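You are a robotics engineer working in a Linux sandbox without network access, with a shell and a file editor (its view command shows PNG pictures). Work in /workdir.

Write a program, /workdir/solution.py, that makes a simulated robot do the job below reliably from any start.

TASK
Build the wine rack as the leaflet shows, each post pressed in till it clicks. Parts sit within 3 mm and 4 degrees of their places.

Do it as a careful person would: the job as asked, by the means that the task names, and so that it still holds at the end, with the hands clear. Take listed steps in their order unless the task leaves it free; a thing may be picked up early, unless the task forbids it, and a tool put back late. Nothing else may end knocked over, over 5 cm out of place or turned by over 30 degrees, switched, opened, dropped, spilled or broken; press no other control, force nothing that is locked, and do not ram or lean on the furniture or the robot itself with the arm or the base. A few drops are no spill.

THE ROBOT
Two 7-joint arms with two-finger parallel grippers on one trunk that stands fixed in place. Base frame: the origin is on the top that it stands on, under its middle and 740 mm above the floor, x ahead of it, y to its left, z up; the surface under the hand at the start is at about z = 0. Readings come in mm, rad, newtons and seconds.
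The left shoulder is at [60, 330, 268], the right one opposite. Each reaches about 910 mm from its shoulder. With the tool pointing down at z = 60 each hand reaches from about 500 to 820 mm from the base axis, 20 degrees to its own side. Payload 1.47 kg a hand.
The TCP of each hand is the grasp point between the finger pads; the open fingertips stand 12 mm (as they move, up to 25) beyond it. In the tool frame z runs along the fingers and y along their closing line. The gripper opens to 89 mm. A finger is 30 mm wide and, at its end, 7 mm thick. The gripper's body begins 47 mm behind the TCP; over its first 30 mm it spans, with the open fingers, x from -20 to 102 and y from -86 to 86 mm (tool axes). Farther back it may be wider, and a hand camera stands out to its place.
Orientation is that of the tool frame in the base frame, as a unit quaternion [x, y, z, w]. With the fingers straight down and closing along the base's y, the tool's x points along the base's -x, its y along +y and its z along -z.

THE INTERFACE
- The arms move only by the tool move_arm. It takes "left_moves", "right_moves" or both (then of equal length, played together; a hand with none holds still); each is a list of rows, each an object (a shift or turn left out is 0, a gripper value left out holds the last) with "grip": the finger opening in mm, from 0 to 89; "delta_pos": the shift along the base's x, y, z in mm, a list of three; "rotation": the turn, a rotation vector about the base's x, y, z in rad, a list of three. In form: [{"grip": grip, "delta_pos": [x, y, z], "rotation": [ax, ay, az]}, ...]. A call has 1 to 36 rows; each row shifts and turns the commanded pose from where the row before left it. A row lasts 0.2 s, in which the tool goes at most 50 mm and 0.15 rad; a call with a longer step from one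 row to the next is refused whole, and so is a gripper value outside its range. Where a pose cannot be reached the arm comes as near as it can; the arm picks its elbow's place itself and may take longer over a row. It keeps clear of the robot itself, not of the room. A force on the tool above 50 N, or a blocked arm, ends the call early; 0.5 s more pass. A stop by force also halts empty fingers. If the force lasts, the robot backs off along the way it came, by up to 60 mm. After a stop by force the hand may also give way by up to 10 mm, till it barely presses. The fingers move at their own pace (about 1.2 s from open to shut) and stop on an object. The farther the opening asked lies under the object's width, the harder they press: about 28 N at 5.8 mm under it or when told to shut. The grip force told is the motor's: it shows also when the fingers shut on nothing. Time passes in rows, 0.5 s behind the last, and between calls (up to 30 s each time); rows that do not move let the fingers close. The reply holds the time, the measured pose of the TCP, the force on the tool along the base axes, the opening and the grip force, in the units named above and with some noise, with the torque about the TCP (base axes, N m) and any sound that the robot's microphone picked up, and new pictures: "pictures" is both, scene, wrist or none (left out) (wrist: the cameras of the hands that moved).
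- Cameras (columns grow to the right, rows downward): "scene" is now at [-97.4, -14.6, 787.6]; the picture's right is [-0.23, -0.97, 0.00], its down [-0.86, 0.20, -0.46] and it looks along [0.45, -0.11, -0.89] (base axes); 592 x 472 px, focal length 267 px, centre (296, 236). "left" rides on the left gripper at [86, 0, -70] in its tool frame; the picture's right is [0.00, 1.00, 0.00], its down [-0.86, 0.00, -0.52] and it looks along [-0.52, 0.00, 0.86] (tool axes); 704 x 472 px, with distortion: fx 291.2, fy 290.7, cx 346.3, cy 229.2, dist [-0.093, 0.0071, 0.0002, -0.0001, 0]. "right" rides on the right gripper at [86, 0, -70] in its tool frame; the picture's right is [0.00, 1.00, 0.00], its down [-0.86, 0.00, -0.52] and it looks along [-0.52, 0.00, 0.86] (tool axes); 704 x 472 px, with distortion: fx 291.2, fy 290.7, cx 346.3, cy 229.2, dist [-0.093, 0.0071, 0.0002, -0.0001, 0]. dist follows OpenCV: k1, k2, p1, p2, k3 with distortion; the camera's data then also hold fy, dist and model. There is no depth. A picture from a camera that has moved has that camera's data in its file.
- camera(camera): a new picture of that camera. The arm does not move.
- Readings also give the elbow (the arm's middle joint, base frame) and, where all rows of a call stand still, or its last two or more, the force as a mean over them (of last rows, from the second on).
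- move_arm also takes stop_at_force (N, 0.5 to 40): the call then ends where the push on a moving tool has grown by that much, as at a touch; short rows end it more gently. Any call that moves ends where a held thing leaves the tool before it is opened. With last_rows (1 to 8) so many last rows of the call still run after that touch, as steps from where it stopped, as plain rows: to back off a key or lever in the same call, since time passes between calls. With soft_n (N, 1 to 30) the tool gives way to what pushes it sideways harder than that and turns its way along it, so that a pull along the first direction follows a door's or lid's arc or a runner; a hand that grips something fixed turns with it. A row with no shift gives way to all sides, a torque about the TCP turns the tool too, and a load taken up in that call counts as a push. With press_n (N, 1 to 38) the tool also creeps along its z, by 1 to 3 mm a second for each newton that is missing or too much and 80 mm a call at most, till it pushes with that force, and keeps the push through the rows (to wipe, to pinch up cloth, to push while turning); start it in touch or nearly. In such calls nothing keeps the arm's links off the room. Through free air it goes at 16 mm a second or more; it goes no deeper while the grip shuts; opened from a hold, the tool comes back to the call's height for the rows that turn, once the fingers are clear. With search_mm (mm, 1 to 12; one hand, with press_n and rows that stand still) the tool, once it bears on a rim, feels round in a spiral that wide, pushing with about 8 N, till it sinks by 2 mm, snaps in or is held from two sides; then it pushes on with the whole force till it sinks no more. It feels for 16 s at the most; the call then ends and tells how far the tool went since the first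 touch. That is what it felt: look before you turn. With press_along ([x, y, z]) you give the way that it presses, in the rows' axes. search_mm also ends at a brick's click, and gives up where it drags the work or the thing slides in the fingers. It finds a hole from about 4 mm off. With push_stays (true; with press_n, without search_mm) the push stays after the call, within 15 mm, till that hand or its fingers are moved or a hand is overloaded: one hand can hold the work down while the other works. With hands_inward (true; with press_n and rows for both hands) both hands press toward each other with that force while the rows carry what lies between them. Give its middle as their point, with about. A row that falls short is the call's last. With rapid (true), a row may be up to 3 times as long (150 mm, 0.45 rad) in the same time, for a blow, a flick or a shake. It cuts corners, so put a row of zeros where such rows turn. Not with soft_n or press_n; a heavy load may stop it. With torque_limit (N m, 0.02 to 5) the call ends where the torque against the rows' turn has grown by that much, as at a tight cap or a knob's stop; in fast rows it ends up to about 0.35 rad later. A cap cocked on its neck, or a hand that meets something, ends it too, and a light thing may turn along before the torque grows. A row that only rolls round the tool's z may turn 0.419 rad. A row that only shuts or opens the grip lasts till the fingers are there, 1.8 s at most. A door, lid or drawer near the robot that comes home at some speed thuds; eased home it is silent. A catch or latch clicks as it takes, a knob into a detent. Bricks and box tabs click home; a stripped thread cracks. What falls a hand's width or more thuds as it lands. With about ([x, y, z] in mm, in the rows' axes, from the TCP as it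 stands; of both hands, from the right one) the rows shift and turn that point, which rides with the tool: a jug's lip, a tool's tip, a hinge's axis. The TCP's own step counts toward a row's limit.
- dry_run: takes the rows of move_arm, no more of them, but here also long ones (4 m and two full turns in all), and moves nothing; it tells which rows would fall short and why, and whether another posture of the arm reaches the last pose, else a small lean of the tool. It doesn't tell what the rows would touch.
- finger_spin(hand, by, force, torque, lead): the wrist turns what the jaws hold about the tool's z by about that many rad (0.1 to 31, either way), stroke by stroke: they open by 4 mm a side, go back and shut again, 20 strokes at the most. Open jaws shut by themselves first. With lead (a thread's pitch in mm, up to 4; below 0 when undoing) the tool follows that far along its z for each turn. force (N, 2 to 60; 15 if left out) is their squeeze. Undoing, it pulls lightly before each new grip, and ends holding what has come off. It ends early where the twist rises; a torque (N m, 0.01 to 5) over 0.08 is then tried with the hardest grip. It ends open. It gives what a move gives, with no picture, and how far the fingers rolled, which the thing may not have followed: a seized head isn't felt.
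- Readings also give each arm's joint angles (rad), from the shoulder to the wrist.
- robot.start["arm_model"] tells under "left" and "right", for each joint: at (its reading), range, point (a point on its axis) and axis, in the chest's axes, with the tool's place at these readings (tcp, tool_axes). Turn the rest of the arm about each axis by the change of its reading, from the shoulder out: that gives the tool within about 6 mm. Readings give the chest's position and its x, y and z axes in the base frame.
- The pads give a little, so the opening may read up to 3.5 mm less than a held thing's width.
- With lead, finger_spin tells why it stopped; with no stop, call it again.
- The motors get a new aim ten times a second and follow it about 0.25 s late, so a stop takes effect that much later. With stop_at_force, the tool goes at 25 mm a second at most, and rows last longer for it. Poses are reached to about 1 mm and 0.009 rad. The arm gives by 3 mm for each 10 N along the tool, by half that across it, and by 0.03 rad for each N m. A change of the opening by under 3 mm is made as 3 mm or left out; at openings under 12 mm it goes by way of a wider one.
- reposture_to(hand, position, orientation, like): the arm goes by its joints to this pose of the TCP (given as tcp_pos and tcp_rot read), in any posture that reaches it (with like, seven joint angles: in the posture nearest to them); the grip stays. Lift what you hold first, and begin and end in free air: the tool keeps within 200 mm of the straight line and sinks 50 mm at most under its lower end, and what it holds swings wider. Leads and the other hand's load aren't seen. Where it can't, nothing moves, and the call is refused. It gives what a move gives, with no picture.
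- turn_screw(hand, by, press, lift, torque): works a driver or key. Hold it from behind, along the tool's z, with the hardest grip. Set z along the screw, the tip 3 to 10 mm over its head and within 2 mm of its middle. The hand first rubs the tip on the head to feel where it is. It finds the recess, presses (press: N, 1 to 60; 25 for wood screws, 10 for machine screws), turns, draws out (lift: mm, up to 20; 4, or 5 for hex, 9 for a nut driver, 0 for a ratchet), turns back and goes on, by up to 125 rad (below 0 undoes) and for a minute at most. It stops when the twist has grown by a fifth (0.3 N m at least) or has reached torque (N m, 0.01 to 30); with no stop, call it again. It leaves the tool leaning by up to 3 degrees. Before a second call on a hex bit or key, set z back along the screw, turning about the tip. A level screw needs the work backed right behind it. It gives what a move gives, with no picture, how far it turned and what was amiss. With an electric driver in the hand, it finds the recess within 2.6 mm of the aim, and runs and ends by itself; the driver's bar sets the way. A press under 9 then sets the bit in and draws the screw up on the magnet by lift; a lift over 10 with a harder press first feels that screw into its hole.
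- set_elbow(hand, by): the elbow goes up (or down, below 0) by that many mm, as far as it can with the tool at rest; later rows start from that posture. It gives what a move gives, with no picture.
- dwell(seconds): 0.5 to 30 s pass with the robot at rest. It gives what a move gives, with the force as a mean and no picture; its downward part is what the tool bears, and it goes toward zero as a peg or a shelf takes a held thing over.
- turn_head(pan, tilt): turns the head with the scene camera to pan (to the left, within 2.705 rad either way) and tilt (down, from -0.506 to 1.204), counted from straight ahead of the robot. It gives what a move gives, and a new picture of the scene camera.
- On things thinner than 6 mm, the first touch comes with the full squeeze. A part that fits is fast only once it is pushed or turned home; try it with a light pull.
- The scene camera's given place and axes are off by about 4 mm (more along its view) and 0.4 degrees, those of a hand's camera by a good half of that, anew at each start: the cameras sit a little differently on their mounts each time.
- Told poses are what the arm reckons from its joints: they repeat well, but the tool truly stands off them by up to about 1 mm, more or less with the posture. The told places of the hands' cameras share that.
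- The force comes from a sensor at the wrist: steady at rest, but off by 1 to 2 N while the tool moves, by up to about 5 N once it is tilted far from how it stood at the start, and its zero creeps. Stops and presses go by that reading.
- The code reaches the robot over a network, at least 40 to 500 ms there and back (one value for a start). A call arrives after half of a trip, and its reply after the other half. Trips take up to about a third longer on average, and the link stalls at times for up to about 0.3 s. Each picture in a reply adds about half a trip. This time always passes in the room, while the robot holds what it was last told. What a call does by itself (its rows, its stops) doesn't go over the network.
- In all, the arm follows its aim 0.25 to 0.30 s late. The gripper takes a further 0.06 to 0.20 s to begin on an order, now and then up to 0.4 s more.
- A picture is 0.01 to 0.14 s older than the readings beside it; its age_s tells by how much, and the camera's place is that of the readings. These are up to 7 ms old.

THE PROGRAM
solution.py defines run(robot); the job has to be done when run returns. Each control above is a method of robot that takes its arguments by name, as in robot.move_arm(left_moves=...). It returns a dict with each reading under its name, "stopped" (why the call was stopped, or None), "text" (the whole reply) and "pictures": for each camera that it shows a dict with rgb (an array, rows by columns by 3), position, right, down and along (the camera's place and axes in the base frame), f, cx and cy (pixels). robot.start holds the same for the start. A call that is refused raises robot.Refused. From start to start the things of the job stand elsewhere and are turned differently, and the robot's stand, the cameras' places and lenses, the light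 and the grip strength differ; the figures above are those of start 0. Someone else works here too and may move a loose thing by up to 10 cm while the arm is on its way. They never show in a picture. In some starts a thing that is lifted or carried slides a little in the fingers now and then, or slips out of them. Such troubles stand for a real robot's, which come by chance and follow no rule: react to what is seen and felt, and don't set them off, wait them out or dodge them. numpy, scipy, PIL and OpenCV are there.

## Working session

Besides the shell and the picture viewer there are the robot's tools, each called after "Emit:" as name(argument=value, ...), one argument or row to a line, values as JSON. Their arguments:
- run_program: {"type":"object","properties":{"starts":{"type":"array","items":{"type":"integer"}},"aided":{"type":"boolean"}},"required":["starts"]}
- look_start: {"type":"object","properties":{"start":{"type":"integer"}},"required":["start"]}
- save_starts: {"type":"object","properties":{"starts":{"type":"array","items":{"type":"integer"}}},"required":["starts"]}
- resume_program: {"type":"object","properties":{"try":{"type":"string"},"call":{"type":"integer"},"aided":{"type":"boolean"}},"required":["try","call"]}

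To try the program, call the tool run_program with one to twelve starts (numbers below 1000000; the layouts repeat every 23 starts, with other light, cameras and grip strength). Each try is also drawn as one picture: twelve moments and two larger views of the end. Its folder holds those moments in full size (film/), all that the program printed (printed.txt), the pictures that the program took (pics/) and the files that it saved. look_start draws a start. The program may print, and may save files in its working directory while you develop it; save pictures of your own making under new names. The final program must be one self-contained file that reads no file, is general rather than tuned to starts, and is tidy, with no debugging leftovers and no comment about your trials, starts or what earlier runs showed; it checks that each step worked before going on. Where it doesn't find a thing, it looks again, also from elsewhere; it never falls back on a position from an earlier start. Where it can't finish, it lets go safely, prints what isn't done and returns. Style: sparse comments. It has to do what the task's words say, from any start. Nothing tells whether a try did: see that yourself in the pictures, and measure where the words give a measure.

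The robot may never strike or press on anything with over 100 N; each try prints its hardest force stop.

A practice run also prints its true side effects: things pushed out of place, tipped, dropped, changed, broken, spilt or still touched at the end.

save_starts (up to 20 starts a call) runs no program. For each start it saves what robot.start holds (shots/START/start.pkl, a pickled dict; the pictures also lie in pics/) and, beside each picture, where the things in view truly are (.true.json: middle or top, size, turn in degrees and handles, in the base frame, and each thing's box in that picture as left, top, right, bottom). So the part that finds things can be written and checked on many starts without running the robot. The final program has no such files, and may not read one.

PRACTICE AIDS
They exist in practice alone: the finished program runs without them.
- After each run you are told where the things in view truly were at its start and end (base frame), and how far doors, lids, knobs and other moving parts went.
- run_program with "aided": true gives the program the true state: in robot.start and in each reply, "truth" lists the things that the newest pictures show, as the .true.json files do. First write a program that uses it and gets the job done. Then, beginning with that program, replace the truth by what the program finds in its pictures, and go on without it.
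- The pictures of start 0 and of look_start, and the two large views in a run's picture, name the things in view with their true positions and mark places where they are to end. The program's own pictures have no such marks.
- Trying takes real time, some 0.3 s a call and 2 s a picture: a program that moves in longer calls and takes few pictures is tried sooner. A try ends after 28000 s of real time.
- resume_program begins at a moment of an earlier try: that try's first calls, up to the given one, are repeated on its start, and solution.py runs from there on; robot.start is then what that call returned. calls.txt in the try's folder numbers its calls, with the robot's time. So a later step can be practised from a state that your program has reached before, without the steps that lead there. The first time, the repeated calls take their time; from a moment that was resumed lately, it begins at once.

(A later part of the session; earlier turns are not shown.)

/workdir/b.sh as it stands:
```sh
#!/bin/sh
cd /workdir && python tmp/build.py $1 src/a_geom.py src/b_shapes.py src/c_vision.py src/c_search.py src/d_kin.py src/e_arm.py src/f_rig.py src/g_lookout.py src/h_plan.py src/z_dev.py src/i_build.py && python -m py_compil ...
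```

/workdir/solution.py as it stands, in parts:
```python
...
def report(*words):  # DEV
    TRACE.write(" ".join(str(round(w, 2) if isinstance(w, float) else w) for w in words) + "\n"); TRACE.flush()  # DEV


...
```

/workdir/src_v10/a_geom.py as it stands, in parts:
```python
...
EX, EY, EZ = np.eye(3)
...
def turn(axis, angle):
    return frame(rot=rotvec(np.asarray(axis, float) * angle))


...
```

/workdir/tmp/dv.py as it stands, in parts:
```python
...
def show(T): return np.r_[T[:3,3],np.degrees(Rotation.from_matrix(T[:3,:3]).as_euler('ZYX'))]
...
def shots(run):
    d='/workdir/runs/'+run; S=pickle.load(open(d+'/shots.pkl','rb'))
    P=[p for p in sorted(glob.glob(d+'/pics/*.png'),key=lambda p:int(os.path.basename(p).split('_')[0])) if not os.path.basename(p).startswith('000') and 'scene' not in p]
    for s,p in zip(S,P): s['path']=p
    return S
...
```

Emit:
run_program(
  starts=[230,231,232,233,235,239,243,245],
)

```text
start 230: the program ran to its end; ended at 801 s after 551 calls; force stops 0; side effects: none; picture: runs/044_start230/film.png
truly, at the start (base frame, mm): wine rack base middle [338.0, -184.0, 18.0], turned 58.0 degrees; neck rail middle [314.0, 33.0, 18.0], turned -2.0 degrees; bottle rail middle [301.0, -393.0, 18.0], turned -1.0 degrees; neck rail middle [92.0, 71.0, 18.0], turned -97.0 degrees; bottle rail middle [182.0, -448.0, 18.0], turned 4.0 degrees; neck rail middle [495.0, 118.0, 18.0], turned -3.0 degrees; bottle rail middle [328.0, -506.0, 18.0], turned 3.0 degrees; top bar middle [279.0, 330.0, 11.0], turned -41.0 degrees; top bar middle [294.0, -710.0, 16.0], turned 132.0 degrees; rack post middle [195.0, 185.0, 51.0], turned -90.0 degrees; rack post middle [260.0, 185.0, 51.0], turned -90.0 degrees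; rack post middle [195.0, -565.0, 51.0], turned -90.0 degrees; rack post middle [260.0, -565.0, 51.0], turned -90.0 degrees; rack post middle [325.0, 185.0, 51.0], turned -90.0 degrees; rack post middle [390.0, 185.0, 51.0], turned -90.0 degrees; rack post middle [325.0, -565.0, 51.0], turned -90.0 degrees
truly, at the end (base frame, mm): wine rack base middle [338.0, -184.0, 18.0], turned 58.0 degrees; neck rail middle [393.0, -219.0, 40.0], turned -122.0 degrees; bottle rail middle [283.0, -149.0, 40.0], turned 58.0 degrees; neck rail middle [393.0, -219.0, 142.0], turned -122.0 degrees; bottle rail middle [283.0, -148.0, 142.0], turned 57.0 degrees; neck rail middle [393.0, -219.0, 244.0], turned 58.0 degrees; bottle rail middle [284.0, -148.0, 244.0], turned 58.0 degrees; top bar middle [397.0, -90.0, 264.0], turned 58.0 degrees; top bar middle [279.0, -277.0, 264.0], turned -123.0 degrees; rack post middle [452.0, -126.0, 193.0], turned -151.0 degrees; rack post middle [343.0, -56.0, 193.0], turned -138.0 degrees; rack post middle [224.0, -241.0, 193.0], turned -20.0 degrees; rack post middle [224.0, -242.0, 91.0], turned -116.0 degrees; rack post middle [342.0, -56.0, 91.0], turned -77.0 degrees; leaflet middle [603.0, -490.0, 133.0], turned -90.0 degrees
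Setback: a bottle rail is not where it was.
Setback: the bottle rail slipped out of the right hand.
Setback: a bottle rail is not where it was.
Setback: the top bar slipped out of the left hand.
The wine rack is built.

start 231: the program ran to its end; ended at 901 s after 509 calls; force stops 0; side effects: none; picture: runs/044_start231/film.png
truly, at the start (base frame, mm): wine rack base middle [234.0, 81.0, 18.0], turned 93.0 degrees; neck rail middle [414.0, 74.0, 18.0], turned -115.0 degrees; bottle rail middle [242.0, -114.0, 18.0], turned 179.0 degrees; neck rail middle [356.0, 272.0, 18.0], turned -8.0 degrees; bottle rail middle [273.0, -181.0, 18.0], turned -1.0 degrees; neck rail middle [302.0, 379.0, 18.0], turned 3.0 degrees; bottle rail middle [329.0, -254.0, 18.0], turned 5.0 degrees; top bar middle [261.0, 521.0, 19.0], turned -58.0 degrees; top bar middle [370.0, -478.0, 16.0], turned 52.0 degrees; rack post middle [245.0, 435.0, 51.0], turned -90.0 degrees; rack post middle [310.0, 435.0, 51.0], turned -90.0 degrees; rack post middle [245.0, -315.0, 51.0], turned -90.0 degrees; rack post middle [310.0, -315.0, 51.0], turned -90.0 degrees; rack post middle [375.0, 435.0, 51.0], turned -90.0 degrees; rack post middle [440.0, 435.0, 51.0], turned -90.0 degrees; rack post middle [375.0, -315.0, 51.0], turned -90.0 degrees
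truly, at the end (base frame, mm): wine rack base middle [231.0, 75.0, 18.0], turned 92.0 degrees; neck rail middle [296.0, 78.0, 40.0], turned -88.0 degrees; bottle rail middle [166.0, 73.0, 40.0], turned -88.0 degrees; neck rail middle [296.0, 78.0, 142.0], turned -88.0 degrees; bottle rail middle [166.0, 73.0, 142.0], turned 92.0 degrees; neck rail middle [296.0, 79.0, 244.0], turned -88.0 degrees; bottle rail middle [166.0, 73.0, 244.0], turned 92.0 degrees; top bar middle [235.0, -34.0, 264.0], turned -88.0 degrees; top bar middle [227.0, 186.0, 264.0], turned 92.0 degrees; rack post middle [170.0, -37.0, 193.0], turned -163.0 degrees; rack post middle [292.0, 188.0, 91.0], turned -149.0 degrees; rack post middle [162.0, 182.0, 91.0], turned 163.0 degrees; rack post middle [300.0, -32.0, 193.0], turned -99.0 degrees; rack post middle [300.0, -32.0, 91.0], turned -174.0 degrees; rack post middle [171.0, -37.0, 91.0], turned 179.0 degrees; rack post middle [292.0, 188.0, 193.0], turned -17.0 degrees
Setback: the top bar didn't go in.
Setback: the top bar didn't go in.
Setback: the top bar didn't go in.
The wine rack is built.

start 232: the program ran to its end; ended at 744 s after 470 calls; force stops 0; side effects: none; picture: runs/044_start232/film.png
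truly, at the start (base frame, mm): wine rack base middle [238.0, -95.0, 18.0], turned -26.0 degrees; neck rail middle [595.0, -12.0, 18.0], turned 34.0 degrees; bottle rail middle [349.0, -280.0, 18.0], turned -8.0 degrees; neck rail middle [319.0, 180.0, 18.0], turned 155.0 degrees; bottle rail middle [349.0, -356.0, 18.0], turned -1.0 degrees; neck rail middle [365.0, 440.0, 18.0], turned 9.0 degrees; bottle rail middle [301.0, -409.0, 18.0], turned -2.0 degrees; top bar middle [546.0, 265.0, 16.0], turned 114.0 degrees; top bar middle [430.0, -624.0, 16.0], turned 115.0 degrees; rack post middle [245.0, 285.0, 51.0], turned -90.0 degrees; rack post middle [310.0, 285.0, 51.0], turned -90.0 degrees; rack post middle [245.0, -465.0, 51.0], turned -90.0 degrees; rack post middle [310.0, -465.0, 51.0], turned -90.0 degrees; rack post middle [375.0, 285.0, 51.0], turned -90.0 degrees; rack post middle [440.0, 285.0, 51.0], turned -90.0 degrees; rack post middle [375.0, -465.0, 51.0], turned -90.0 degrees
truly, at the end (base frame, mm): wine rack base middle [238.0, -95.0, 18.0], turned -26.0 degrees; neck rail middle [265.0, -37.0, 142.0], turned -26.0 degrees; bottle rail middle [210.0, -154.0, 142.0], turned -26.0 degrees; neck rail middle [266.0, -37.0, 40.0], turned 154.0 degrees; bottle rail middle [210.0, -154.0, 40.0], turned -26.0 degrees; neck rail middle [265.0, -36.0, 244.0], turned -26.0 degrees; bottle rail middle [210.0, -154.0, 244.0], turned -26.0 degrees; top bar middle [336.0, -143.0, 264.0], turned 155.0 degrees; top bar middle [138.0, -48.0, 264.0], turned 155.0 degrees; rack post middle [111.0, -107.0, 193.0], turned -78.0 degrees; rack post middle [166.0, 11.0, 193.0], turned -152.0 degrees; rack post middle [111.0, -106.0, 91.0], turned -16.0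 degrees; rack post middle [167.0, 11.0, 91.0], turned 14.0 degrees; rack post middle [364.0, -85.0, 193.0], turned -124.0 degrees; rack post middle [309.0, -202.0, 193.0], turned -162.0 degrees; rack post middle [309.0, -202.0, 91.0], turned -24.0 degrees
Setback: the top bar has to be taken afresh.
The wine rack is built.

start 233: the program ran to its end; ended at 742 s after 465 calls; force stops 0; side effects: none; picture: runs/044_start233/film.png
truly, at the start (base frame, mm): wine rack base middle [261.0, 117.0, 18.0], turned -10.0 degrees; neck rail middle [335.0, 274.0, 18.0], turned 0.0 degrees; bottle rail middle [373.0, -117.0, 18.0], turned -34.0 degrees; neck rail middle [384.0, 321.0, 18.0], turned -2.0 degrees; bottle rail middle [517.0, -203.0, 18.0], turned -92.0 degrees; neck rail middle [310.0, 378.0, 18.0], turned 2.0 degrees; bottle rail middle [291.0, -249.0, 18.0], turned 8.0 degrees; top bar middle [183.0, 528.0, 16.0], turned 110.0 degrees; top bar middle [429.0, -439.0, 11.0], turned 105.0 degrees; rack post middle [245.0, 435.0, 51.0], turned -90.0 degrees; rack post middle [310.0, 435.0, 51.0], turned -90.0 degrees; rack post middle [245.0, -315.0, 51.0], turned -90.0 degrees; rack post middle [310.0, -315.0, 51.0], turned -90.0 degrees; rack post middle [375.0, 435.0, 51.0], turned -90.0 degrees; rack post middle [440.0, 435.0, 51.0], turned -90.0 degrees; rack post middle [375.0, -315.0, 51.0], turned -90.0 degrees
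truly, at the end (base frame, mm): wine rack base middle [261.0, 111.0, 18.0], turned -8.0 degrees; neck rail middle [270.0, 176.0, 40.0], turned -8.0 degrees; bottle rail middle [251.0, 47.0, 40.0], turned -8.0 degrees; neck rail middle [270.0, 175.0, 142.0], turned -8.0 degrees; bottle rail middle [252.0, 47.0, 142.0], turned 172.0 degrees; neck rail middle [271.0, 175.0, 244.0], turned -8.0 degrees; bottle rail middle [251.0, 47.0, 244.0], turned -8.0 degrees; top bar middle [369.0, 95.0, 264.0], turned -9.0 degrees; top bar middle [152.0, 127.0, 264.0], turned -9.0 degrees; rack post middle [161.0, 191.0, 91.0], turned -161.0 degrees; rack post middle [143.0, 63.0, 91.0], turned -62.0 degrees; rack post middle [379.0, 159.0, 193.0], turned -43.0 degrees; rack post middle [379.0, 160.0, 91.0], turned -138.0 degrees; rack post middle [161.0, 191.0, 193.0], turned 178.0 degrees; rack post middle [143.0, 63.0, 193.0], turned -4.0 degrees
Setback: the neck rail slipped out of the left hand.
The wine rack is built.

start 235: the program ran to its end; ended at 719 s after 529 calls; force stops 0; side effects: none; picture: runs/044_start235/film.png
truly, at the start (base frame, mm): wine rack base middle [280.0, 85.0, 18.0], turned -69.0 degrees; neck rail middle [528.0, 151.0, 18.0], turned -57.0 degrees; bottle rail middle [262.0, -107.0, 18.0], turned -1.0 degrees; neck rail middle [357.0, 580.0, 18.0], turned 158.0 degrees; bottle rail middle [237.0, -200.0, 18.0], turned -1.0 degrees; neck rail middle [601.0, 363.0, 18.0], turned 171.0 degrees; bottle rail middle [302.0, -265.0, 18.0], turned -5.0 degrees; top bar middle [343.0, 495.0, 20.0], turned -90.0 degrees; top bar middle [269.0, -436.0, 11.0], turned -60.0 degrees; rack post middle [245.0, 435.0, 51.0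], turned -90.0 degrees; rack post middle [310.0, 435.0, 51.0], turned -90.0 degrees; rack post middle [245.0, -315.0, 51.0], turned -90.0 degrees; rack post middle [310.0, -315.0, 51.0], turned -90.0 degrees; rack post middle [375.0, 435.0, 51.0], turned -90.0 degrees; rack post middle [440.0, 435.0, 51.0], turned -90.0 degrees; rack post middle [375.0, -315.0, 51.0], turned -90.0 degrees
truly, at the end (base frame, mm): wine rack base middle [283.0, 83.0, 18.0], turned -69.0 degrees; neck rail middle [343.0, 107.0, 40.0], turned -69.0 degrees; bottle rail middle [222.0, 60.0, 40.0], turned -69.0 degrees; neck rail middle [343.0, 107.0, 142.0], turned 111.0 degrees; bottle rail middle [222.0, 60.0, 142.0], turned 111.0 degrees; neck rail middle [343.0, 107.0, 244.0], turned 111.0 degrees; bottle rail middle [222.0, 60.0, 244.0], turned 112.0 degrees; top bar middle [322.0, -19.0, 264.0], turned 111.0 degrees; top bar middle [242.0, 186.0, 264.0], turned 111.0 degrees; rack post middle [182.0, 163.0, 193.0], turned -176.0 degrees; rack post middle [262.0, -42.0, 193.0], turned -125.0 degrees; rack post middle [182.0, 162.0, 91.0], turned -27.0 degrees; rack post middle [303.0, 209.0, 91.0], turned -50.0 degrees; rack post middle [384.0, 4.0, 193.0], turned -87.0 degrees; rack post middle [303.0, 209.0, 193.0], turned -131.0 degrees; rack post middle [262.0, -43.0, 91.0], turned -75.0 degrees
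The wine rack is built.

start 239: the program ran to its end; ended at 677 s after 482 calls; force stops 0; side effects: none; picture: runs/044_start239/film.png
truly, at the start (base frame, mm): wine rack base middle [257.0, -35.0, 18.0], turned -134.0 degrees; neck rail middle [267.0, 163.0, 18.0], turned -5.0 degrees; bottle rail middle [305.0, -238.0, 18.0], turned -4.0 degrees; neck rail middle [350.0, 212.0, 18.0], turned 0.0 degrees; bottle rail middle [353.0, -305.0, 18.0], turned 0.0 degrees; neck rail middle [315.0, 262.0, 18.0], turned -3.0 degrees; bottle rail middle [389.0, -361.0, 18.0], turned 0.0 degrees; top bar middle [602.0, 269.0, 16.0], turned 30.0 degrees; top bar middle [371.0, -581.0, 16.0], turned -50.0 degrees; rack post middle [245.0, 335.0, 51.0], turned -90.0 degrees; rack post middle [310.0, 335.0, 51.0], turned -90.0 degrees; rack post middle [245.0, -415.0, 51.0], turned -90.0 degrees; rack post middle [310.0, -415.0, 51.0], turned -90.0 degrees; rack post middle [375.0, 335.0, 51.0], turned -90.0 degrees; rack post middle [440.0, 335.0, 51.0], turned -90.0 degrees; rack post middle [375.0, -415.0, 51.0], turned -90.0 degrees
truly, at the end (base frame, mm): wine rack base middle [257.0, -35.0, 18.0], turned -134.0 degrees; neck rail middle [304.0, -80.0, 40.0], turned -134.0 degrees; bottle rail middle [211.0, 10.0, 142.0], turned 46.0 degrees; neck rail middle [304.0, -80.0, 142.0], turned 46.0 degrees; bottle rail middle [211.0, 10.0, 40.0], turned 46.0 degrees; neck rail middle [304.0, -80.0, 244.0], turned 46.0 degrees; bottle rail middle [211.0, 11.0, 244.0], turned 46.0 degrees; top bar middle [181.0, -114.0, 264.0], turned -134.0 degrees; top bar middle [334.0, 44.0, 264.0], turned -134.0 degrees; rack post middle [380.0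, -1.0, 193.0], turned -137.0 degrees; rack post middle [227.0, -159.0, 193.0], turned 129.0 degrees; rack post middle [287.0, 90.0, 193.0], turned -19.0 degrees; rack post middle [380.0, -1.0, 91.0], turned -38.0 degrees; rack post middle [287.0, 89.0, 91.0], turned -139.0 degrees; rack post middle [134.0, -69.0, 193.0], turned -144.0 degrees; rack post middle [134.0, -69.0, 91.0], turned 4.0 degrees
Setback: the top bar has to be taken afresh.
The wine rack is built.

start 243: the program ran to its end; ended at 834 s after 568 calls; force stops 0; side effects: none; picture: runs/044_start243/film.png
truly, at the start (base frame, mm): wine rack base middle [426.0, -10.0, 18.0], turned 84.0 degrees; neck rail middle [240.0, 445.0, 18.0], turned 36.0 degrees; bottle rail middle [343.0, -215.0, 18.0], turned -12.0 degrees; neck rail middle [439.0, 223.0, 18.0], turned 152.0 degrees; bottle rail middle [332.0, -298.0, 18.0], turned 4.0 degrees; neck rail middle [194.0, 32.0, 18.0], turned -50.0 degrees; bottle rail middle [357.0, -353.0, 18.0], turned -5.0 degrees; top bar middle [454.0, 464.0, 16.0], turned -112.0 degrees; top bar middle [327.0, -570.0, 11.0], turned 121.0 degrees; rack post middle [245.0, 335.0, 51.0], turned -90.0 degrees; rack post middle [310.0, 335.0, 51.0], turned -90.0 degrees; rack post middle [245.0, -415.0, 51.0], turned -90.0 degrees; rack post middle [310.0, -415.0, 51.0], turned -90.0 degrees; rack post middle [375.0, 335.0, 51.0], turned -90.0 degrees; rack post middle [440.0, 335.0, 51.0], turned -90.0 degrees; rack post middle [375.0, -415.0, 51.0], turned -90.0 degrees
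truly, at the end (base frame, mm): wine rack base middle [426.0, -10.0, 18.0], turned 84.0 degrees; neck rail middle [490.0, -17.0, 142.0], turned 84.0 degrees; bottle rail middle [361.0, -3.0, 40.0], turned 84.0 degrees; neck rail middle [490.0, -17.0, 40.0], turned 84.0 degrees; bottle rail middle [361.0, -3.0, 142.0], turned 84.0 degrees; neck rail middle [490.0, -17.0, 244.0], turned -97.0 degrees; bottle rail middle [361.0, -3.0, 244.0], turned 83.0 degrees; top bar middle [412.0, -120.0, 264.0], turned 84.0 degrees; top bar middle [438.0, 100.0, 264.0], turned -96.0 degrees; rack post middle [373.0, 106.0, 193.0], turned -135.0 degrees; rack post middle [373.0, 106.0, 91.0], turned -140.0 degrees; rack post middle [502.0, 92.0, 193.0], turned 66.0 degrees; rack post middle [348.0, -112.0, 193.0], turned -39.0 degrees; rack post middle [478.0, -126.0, 91.0], turned -133.0 degrees; rack post middle [502.0, 92.0, 91.0], turned -105.0 degrees; rack post middle [478.0, -127.0, 193.0], turned -120.0 degrees
Setback: the top bar has to be taken afresh.
The wine rack is built.

start 245: the program ran to its end; ended at 717 s after 524 calls; force stops 0; side effects: none; picture: runs/044_start245/film.png
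truly, at the start (base frame, mm): wine rack base middle [347.0, 173.0, 18.0], turned 96.0 degrees; neck rail middle [145.0, 117.0, 18.0], turned -84.0 degrees; bottle rail middle [277.0, -52.0, 18.0], turned 3.0 degrees; neck rail middle [346.0, 375.0, 18.0], turned 1.0 degrees; bottle rail middle [253.0, -418.0, 18.0], turned -174.0 degrees; neck rail middle [279.0, 417.0, 18.0], turned 0.0 degrees; bottle rail middle [308.0, -149.0, 18.0], turned 178.0 degrees; top bar middle [385.0, 564.0, 20.0], turned 81.0 degrees; top bar middle [292.0, -325.0, 20.0], turned -90.0 degrees; rack post middle [195.0, 485.0, 51.0], turned -90.0 degrees; rack post middle [260.0, 485.0, 51.0], turned -90.0 degrees; rack post middle [195.0, -265.0, 51.0], turned -90.0 degrees; rack post middle [260.0, -265.0, 51.0], turned -90.0 degrees; rack post middle [325.0, 485.0, 51.0], turned -90.0 degrees; rack post middle [390.0, 485.0, 51.0], turned -90.0 degrees; rack post middle [325.0, -265.0, 51.0], turned -90.0 degrees
truly, at the end (base frame, mm): wine rack base middle [347.0, 173.0, 18.0], turned 96.0 degrees; neck rail middle [411.0, 181.0, 40.0], turned -84.0 degrees; bottle rail middle [282.0, 166.0, 40.0], turned -84.0 degrees; neck rail middle [411.0, 180.0, 142.0], turned -84.0 degrees; bottle rail middle [282.0, 166.0, 142.0], turned -84.0 degrees; neck rail middle [411.0, 180.0, 244.0], turned -84.0 degrees; bottle rail middle [282.0, 167.0, 244.0], turned -84.0 degrees; top bar middle [358.0, 64.0, 264.0], turned -84.0 degrees; top bar middle [335.0, 283.0, 264.0], turned -84.0 degrees; rack post middle [270.0, 276.0, 91.0], turned -147.0 degrees; rack post middle [270.0, 276.0, 193.0], turned -30.0 degrees; rack post middle [399.0, 289.0, 193.0], turned -39.0 degrees;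 rack post middle [423.0, 71.0, 91.0], turned -145.0 degrees; rack post middle [294.0, 57.0, 91.0], turned -170.0 degrees; rack post middle [294.0, 57.0, 193.0], turned -51.0 degrees
The wine rack is built.
```

```bash
cd /workdir; ./b.sh -final; awk '/^STEP 15/{f=1} f' runs/044_start231/trace.txt | grep -v "^   #" | cut -c1-210 | head -70
```

```text
2212 solution.py
STEP 15 top bar call 355
  pick left [254.42 525.17  12.91  31.49   2.49  -2.36] grasp [ 0.  0. 34.  0. -0.  0.] 44.0 2.55
      red 0 1.0 [1.]
      red 0 0.0 [0.]
    confirm top bar [261.49 521.72  17.93  31.67   2.42  -2.38] [ 7.08 -3.45  5.02] 0.97 0.97 88.0
      red 0 0.0 [0.]
    confirm top bar [261.35 521.4   18.02  31.63   2.74  -2.39] [-0.15 -0.32  0.09] 0.93 0.93 88.0
      red 0 0.0 [0.]
    in hand [ 0.38  0.13 -0.06 -0.07 -0.01  0.  ] 0.87 [ 1.26  0.15 -0.77 -0.07 -0.39  0.03] 0.91 69.0
      red 2 0.1 [1.5]
    in hand [ 0.5  -0.05 -0.06  0.07 -0.    0.  ] 0.75 [ 0.66  0.03 -1.42 -0.08 -0.09 -0.  ] 0.84 69.0
    SLID
    rack [-0.02  0.16 -0.68] 0.01 0.84 746.5
    bearer 13 [-0.09 -0.13  0.  ] 0.87 68.0
    bearer 14 [0.01 0.08 0.  ] 0.9 178.5
      red 2 0.1 [1.5]
    in hand [-0.04 -0.02  0.02  0.03  0.01 -0.  ] 0.83 [-0.01 -0.02  0.13  0.05 -0.03 -0.02] 0.83 70.0
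    rack [-0.45 -0.03  0.04] 0.0 0.84 748.5
    bearer 13 [-0.02 -0.08  0.  ] 0.75 57.0
    bearer 14 [-0.05  0.03  0.  ] 0.89 175.5
    down [ 0.43  0.9   0.17 -0.29 -0.16 -0.  ] [-0.5 -0.1  0.8] [] 
      bear 20 20.0 [-0.5   0.6  -0.4   0.01 -0.   -0.  ] [ 0.5  0.5 21.2] []
      bear 26 24.8 [-0.5  0.6 -0.7  0.   0.  -0. ] [ 0.5  0.5 25.3] []
    pressed [-0.5  -0.75  0.87 -0.18 -0.39  0.  ] [ 0.  -2.6  0. ] [] 
    rack [ 0.14  0.24 -0.24] 0.07 0.83 858.5
    sits [-4.94 -0.06  2.37  0.27 -2.11  0.04] 0.93 0.92 88.0
      red 0 0.0 [0.]
    thumb [ 0.38  0.05 -0.88 -0.03 -0.01  0.12] [-0.1  0.2  0.6] []
      bear 20 20.0 [ 0.  -0.1 -0.2 -0.   0.   0. ] [ 0.6  0.1 20.5] []
    thumb [ 0.23  0.3  -1.    0.26 -0.04  0.11] [-0.3 -0.1  0.4] []
      bear 20 20.0 [-0.2   0.2  -0.2  -0.01  0.    0.  ] [-0.3  0.3 20.3] []
STEP 16 top bar call 400
  pick right [ 371.26 -478.02   15.77  142.15    0.32  179.95] grasp [-25.  -0. -15.   0.   0. 180.] 44.0 1.33
      red 0 0.0 [0.]
    confirm top bar [ 370.57 -478.01   15.79  142.04    0.21  179.9 ] [-0.69  0.01  0.02] 0.93 0.93 156.0
      red 0 0.5 [0.5]
    confirm top bar [ 370.03 -477.63   15.81  142.01   -0.05  179.86] [-0.54  0.38  0.03] 0.9 0.9 158.0
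      red 0 1.0 [1.]
    in hand [-0.08  0.12 -0.04 -0.05  0.02 -0.  ] 0.88 [ 0.09  0.11 -0.4  -0.05 -0.04 -0.04] 0.89 93.0
      red 42 7.6 [13.]
    in hand [-0.19  0.2   0.03 -0.03 -0.   -0.01] 0.78 [-0.63  0.27  1.02 -0.06  0.42 -0.02] 0.81 96.0
    SLID
      red -4 9.2 [11.]
    in hand [ 0.35  0.24  0.1  -0.16  0.01  0.  ] 0.53 [-0.15  0.08  2.93  0.14 -0.27  0.02] 0.77 61.0
    SLID
      red 0 0.0 [0.]
    in hand [ 0.84  0.45  0.08 -0.02  0.05  0.01] 0.46 [-0.59  0.24 -1.27 -0.32  2.5   0.  ] 0.78 61.0
    SLID
    rack [ 0.27 -0.28 -0.34] -0.05 0.77 734.0
    bearer 13 [-0.03 -0.16  0.01] 0.82 96.0
    bearer 14 [-0.25 -0.06 -0.  ] 0.83 144.0
      red 0 0.0 [0.]
    in hand [ 0.17  0.07  0.01 -0.07 -0.01  0.  ] 0.78 [ 0.36  0.08 -0.01 -0.07 -0.15  0.01] 0.8 61.0
    rack [-0.28  0.02  0.23] 0.04 0.8 666.0
    bearer 13 [-0.09 -0.02  0.01] 0.82 69.0
    bearer 14 [-0.03 -0.05 -0.  ] 0.83 142.0
    down [ -0.19   0.57 -12.69  -0.12   0.5   -0.05] [-0.1 -0.2  1. ] [] 
    search [ -1.77   0.3  -12.32   0.34   0.15  -0.15] [ 0.4 -1.6  7.4] [] ['the left tool went since the first touch: [-2.1, 0.4, -0.1]']
    search [ -4.44  -0.1  -11.91   0.34  -0.42  -0.25] [ 0.2 -2.3  6. ] [] ['the left tool went since the first touch: [-2.7, 0.3, -0.3]']
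SETBACK the top bar didn't go in
STEP 16 top bar call 439
      red 2 0.1 [0.5]
    in hand [ 0.55 -0.03 -0.01 -0.11  0.07 -0.  ] 0.69 [ 0.01  0.1  -0.46 -0.08  0.88  0.01] 0.76 60.0
    rack [0.59 0.62 0.  ] 0.26 0.71 724.0
    bearer 13 [-0.03 -0.56  0.01] 0.67 93.0
    bearer 14 [-0.26  0.37 -0.  ] 0.82 145.0
      red 0 0.0 [0.]
    in hand [ 0.55 -0.01 -0.03 -0.09  0.08 -0.  ] 0.67 [ 0.03  0.08 -0.34 -0.09  0.76  0.01] 0.76 60.0
    SLID
    rack [-0.09 -0.14 -0.02] 0.01 0.78 664.0
```

```bash
cd /workdir; awk '/^STEP 16 top bar call 439/{f=1} f' runs/044_start231/trace.txt | grep -v "^   #\| red \|bearer" | cut -c1-190 | head -50; cat tmp/vs.py; cd tmp; python - <<'EOF'
from dv import *
S=shots('044_start231')
for s in S:
    if s['n']>400 and s['grasp'] is not None: print(s['n'],os.path.basename(s['path']),show(s['grasp']@turn(EY,np.pi)))
EOF
```

```text
STEP 16 top bar call 439
    in hand [ 0.55 -0.03 -0.01 -0.11  0.07 -0.  ] 0.69 [ 0.01  0.1  -0.46 -0.08  0.88  0.01] 0.76 60.0
    rack [0.59 0.62 0.  ] 0.26 0.71 724.0
    in hand [ 0.55 -0.01 -0.03 -0.09  0.08 -0.  ] 0.67 [ 0.03  0.08 -0.34 -0.09  0.76  0.01] 0.76 60.0
    SLID
    rack [-0.09 -0.14 -0.02] 0.01 0.78 664.0
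    down [ -0.05   0.11 -12.87  -0.16   0.36  -0.28] [-0.2  0.   1.1] [] 
    search [ -0.51  -2.8  -11.55   0.65  -0.56  -0.48] [-0.3 -3.5  7.3] [] ['the left tool went since the first touch: [0.0, 3.0, -1.1]']
    search [  0.38  -4.89 -10.8    0.2   -0.34  -0.95] [-0.8 -6.   7.2] [] ['the left tool went since the first touch: [0.6, 2.1, -0.9]']
SETBACK the top bar didn't go in
STEP 16 top bar call 449
    in hand [ 0.02  0.2  -0.   -0.01 -0.02  0.  ] 0.56 [ 0.86  0.   -0.86  0.19 -1.46  0.02] 0.77 61.0
    SLID
    rack [-0.08  0.52  0.11] 0.03 0.77 716.5
    in hand [ 0.11 -0.03  0.   -0.02 -0.02 -0.  ] 0.76 [ 0.4  -0.07 -0.    0.   -0.22 -0.01] 0.8 60.0
    rack [-0.1   0.04  0.12] 0.03 0.79 652.5
    down [  0.44   0.41 -12.67  -0.18   0.6   -0.16] [-0.4 -0.2  0.7] [] 
    search [ -2.75   0.92 -11.78   0.74   0.02  -0.49] [ 0.9 -1.1  8. ] [] ['the left tool went since the first touch: [-2.7, -0.4, -0.8]']
    search [ -4.76   1.96 -11.12  -1.09  -0.33  -0.5 ] [ 0.6 -2.5  7.6] [] ['the left tool went since the first touch: [-1.9, -1.2, -0.7]']
SETBACK the top bar didn't go in
STEP 16 top bar call 465
  pick left [445.54 269.99  27.86 135.07   0.04  -0.01] grasp [ 0.  0. 20.  0. -0.  0.] 44.0 0.43
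    confirm top bar [448.94 267.32  14.92 135.01   0.49   0.11] [  3.4   -2.67 -12.94] 0.99 0.99 83.0
    confirm top bar [448.49 267.32  14.85 135.02  -0.04   0.1 ] [-0.45 -0.   -0.07] 0.95 0.95 88.0
    in hand [ 0.05  0.17 -0.08 -0.01 -0.01  0.  ] 0.9 [ 0.06  0.19 -0.3  -0.01  0.    0.03] 0.9 69.0
    in hand [ 0.01  0.22 -0.04 -0.02 -0.02  0.  ] 0.91 [ 0.02  0.22 -0.19 -0.02 -0.03  0.04] 0.91 69.0
    rack [-0.21 -1.87 -0.47] -0.35 0.74 754.0
    in hand [-0.02  0.21 -0.06 -0.05 -0.01  0.  ] 0.9 [ 0.04  0.22 -0.28 -0.06  0.02  0.04] 0.9 70.0
    rack [-0.38  0.01  0.55] 0.0 0.78 707.0
    down [ -0.79  -0.33 -11.85  -0.15   0.04  -0.01] [-0.4  0.4 -0.2] [] 
    search [-0.04  2.    0.66 -0.27 -0.42  0.  ] [-1.2 -1.   7.5] [] ['the left tool went since the first touch: [-0.4, 2.4, -0.1]']
      bear 20 20.0 [ 0.2 -0.2 -0.8 -0.   0.   0. ] [-1.8 -0.7 25.6] []
      bear 26 20.4 [ 0.1 -0.4 -1.7 -0.   0.   0. ] [-0.3 -1.1 25.4] []
    pressed [-0.64  1.68  2.35 -0.84 -0.07  0.23] [-1.4 -0.6  9.5] [] 
    rack [ 0.26  0.86 -0.59] -0.11 0.75 848.5
    sits [ 0.95 -0.61  0.42  0.24  0.11  0.03] 0.94 0.93 83.0
    thumb [-0.19 -0.4  -1.21  0.04 -0.01 -0.34] [-0.6  0.   0.9] []
      bear 20 20.0 [ 0.4  0.5 -0.2 -0.   0.   0. ] [-0.5 -0.8 20. ] []
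    thumb [-0.58 -0.53 -1.4   0.04 -0.12  0.  ] [-0.6  0.1  0.9] []
      bear 20 20.0 [-0.1  0.4 -0.1  0.   0.   0. ] [-0.2 -1.1 18.9] []
from dv import *
def shotview(run,n):
    S=shots(run); s=min(S,key=lambda s:abs(s['n']-n)); v=mkview(s,{}); v.lens.error=s['error']; return v,s
if __name__=='__main__':
    run=sys.argv[1]; ims=[]; k=float(os.environ.get('K',1))
    for n in sys.argv[2:]:
        v,s=shotview(run,int(n)); P=[Part(k_,p) for k_,p,h in s['parts']]; print(s['n'],s['path'],show(s['pose']))
        im=draw(v,P,k=2,rot=False) if not os.environ.get('RAW') else cv2.resize(np.array(Image.open(s['path']).convert('RGB')),None,fx=2,fy=2,interpolation=cv2.INTER_CUBIC)
        ims.append(cv2.resize(im,None,fx=k/2,fy=k/2,interpolation=cv2.INTER_AREA))
    save(ims,2 if k<=1.2 else 1)
413 458_right.png [-25.03  -0.   -14.91   0.     0.03 180.  ]
418 463_right.png [-25.03  -0.   -14.91   0.     0.03 180.  ]
427 472_left.png [25.33  0.   19.68  0.   -0.12  0.  ]
432 477_left.png [25.19 -0.08 22.61  0.14  0.15  0.02]
434 480_left.png [24.65 -0.32 21.32 -0.18 -2.35  0.03]
442 489_left.png [24.65 -0.32 21.32 -0.18 -2.35  0.03]
444 491_left.png [24.65 -0.32 21.32 -0.18 -2.35  0.03]
452 500_left.png [24.7  -0.4  20.98 -0.27 -3.11  0.04]
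454 502_left.png [25.58 -0.4  20.15 -0.08 -1.65  0.05]
476 525_left.png [ 0.35  0.   20.25  0.    0.4   0.  ]
480 529_left.png [ 0.35  0.   20.25  0.    0.4   0.  ]
482 531_left.png [ 0.35  0.   20.25  0.    0.4   0.  ]
```

```bash
cd /workdir; ./b.sh -final; cp -r src src_v11; grep -c "DEV\|report(" solution.py; diff tmp/solution_final_040.py solution.py
```

```text
2212 solution.py
0
281c281
<     """Fingers first (six solids), then the body, the camera and the wrist."""
---
>     """Fingers first (six solids), then the body, the camera, the box on the back and the wrist."""
298c298
<                span((-42, 42), (-42, 42), (-215, -160))]
---
>                span((-56, -36), (-17, 17), (-119, -80)), span((-42, 42), (-42, 42), (-215, -160))]
1736,1737c1736,1737
<         for _, part, take in sorted(takes, key=lambda option: option[0]):
<             if self.plan_meeting(take.arm, part, take.grasp, seat):
---
>         for only_upright, (_, part, take) in itertools.product((False, True), sorted(takes, key=lambda option: option[0])):
>             if self.plan_meeting(take.arm, part, take.grasp, seat, only_upright):
1741,1742c1741,1742
<     def plan_meeting(self, giver, part, given, seat):
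<         """Holds in mid-air for both hands, the taker's being one from which the part can be seated."""
---
>     def plan_meeting(self, giver, part, given, seat, only_upright=False):
>         """Holds in mid-air for both hands. The taker is to seat the part, or only to set it upright for the giver."""
1750c1750
<             if room.max() < 6 or not self.seat_hold(taker, kind, seat, grasp, [part]):
---
>             if room.max() < 6 or not self.seat_hold(giver if only_upright else taker, kind, seat, grasp, [part]):
1923a1924
>         """Passes the held part to the other hand; tells whether there was a way to."""
1926c1927
<         meeting = self.plan_meeting(giver, part, giver.grasp, seat)
---
>         meeting = self.plan_meeting(giver, part, giver.grasp, seat) or self.plan_meeting(giver, part, giver.grasp, seat, only_upright=True)
1928c1929
<             raise Setback(f"the {part.kind} can't be passed to the other hand")
---
>             return False
1944a1946
>         return True
2096,2097c2098
<         if not hold:
<             self.hand_over(arm, self.seat(number))
---
>         if not hold and self.hand_over(arm, self.seat(number)):
2101c2102,2103
<             raise Setback(f"the {kind} can't be seated as it is held")
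---
>             self.set_down(arm)
>             raise Setback(f"the {kind} has to be taken afresh")
```

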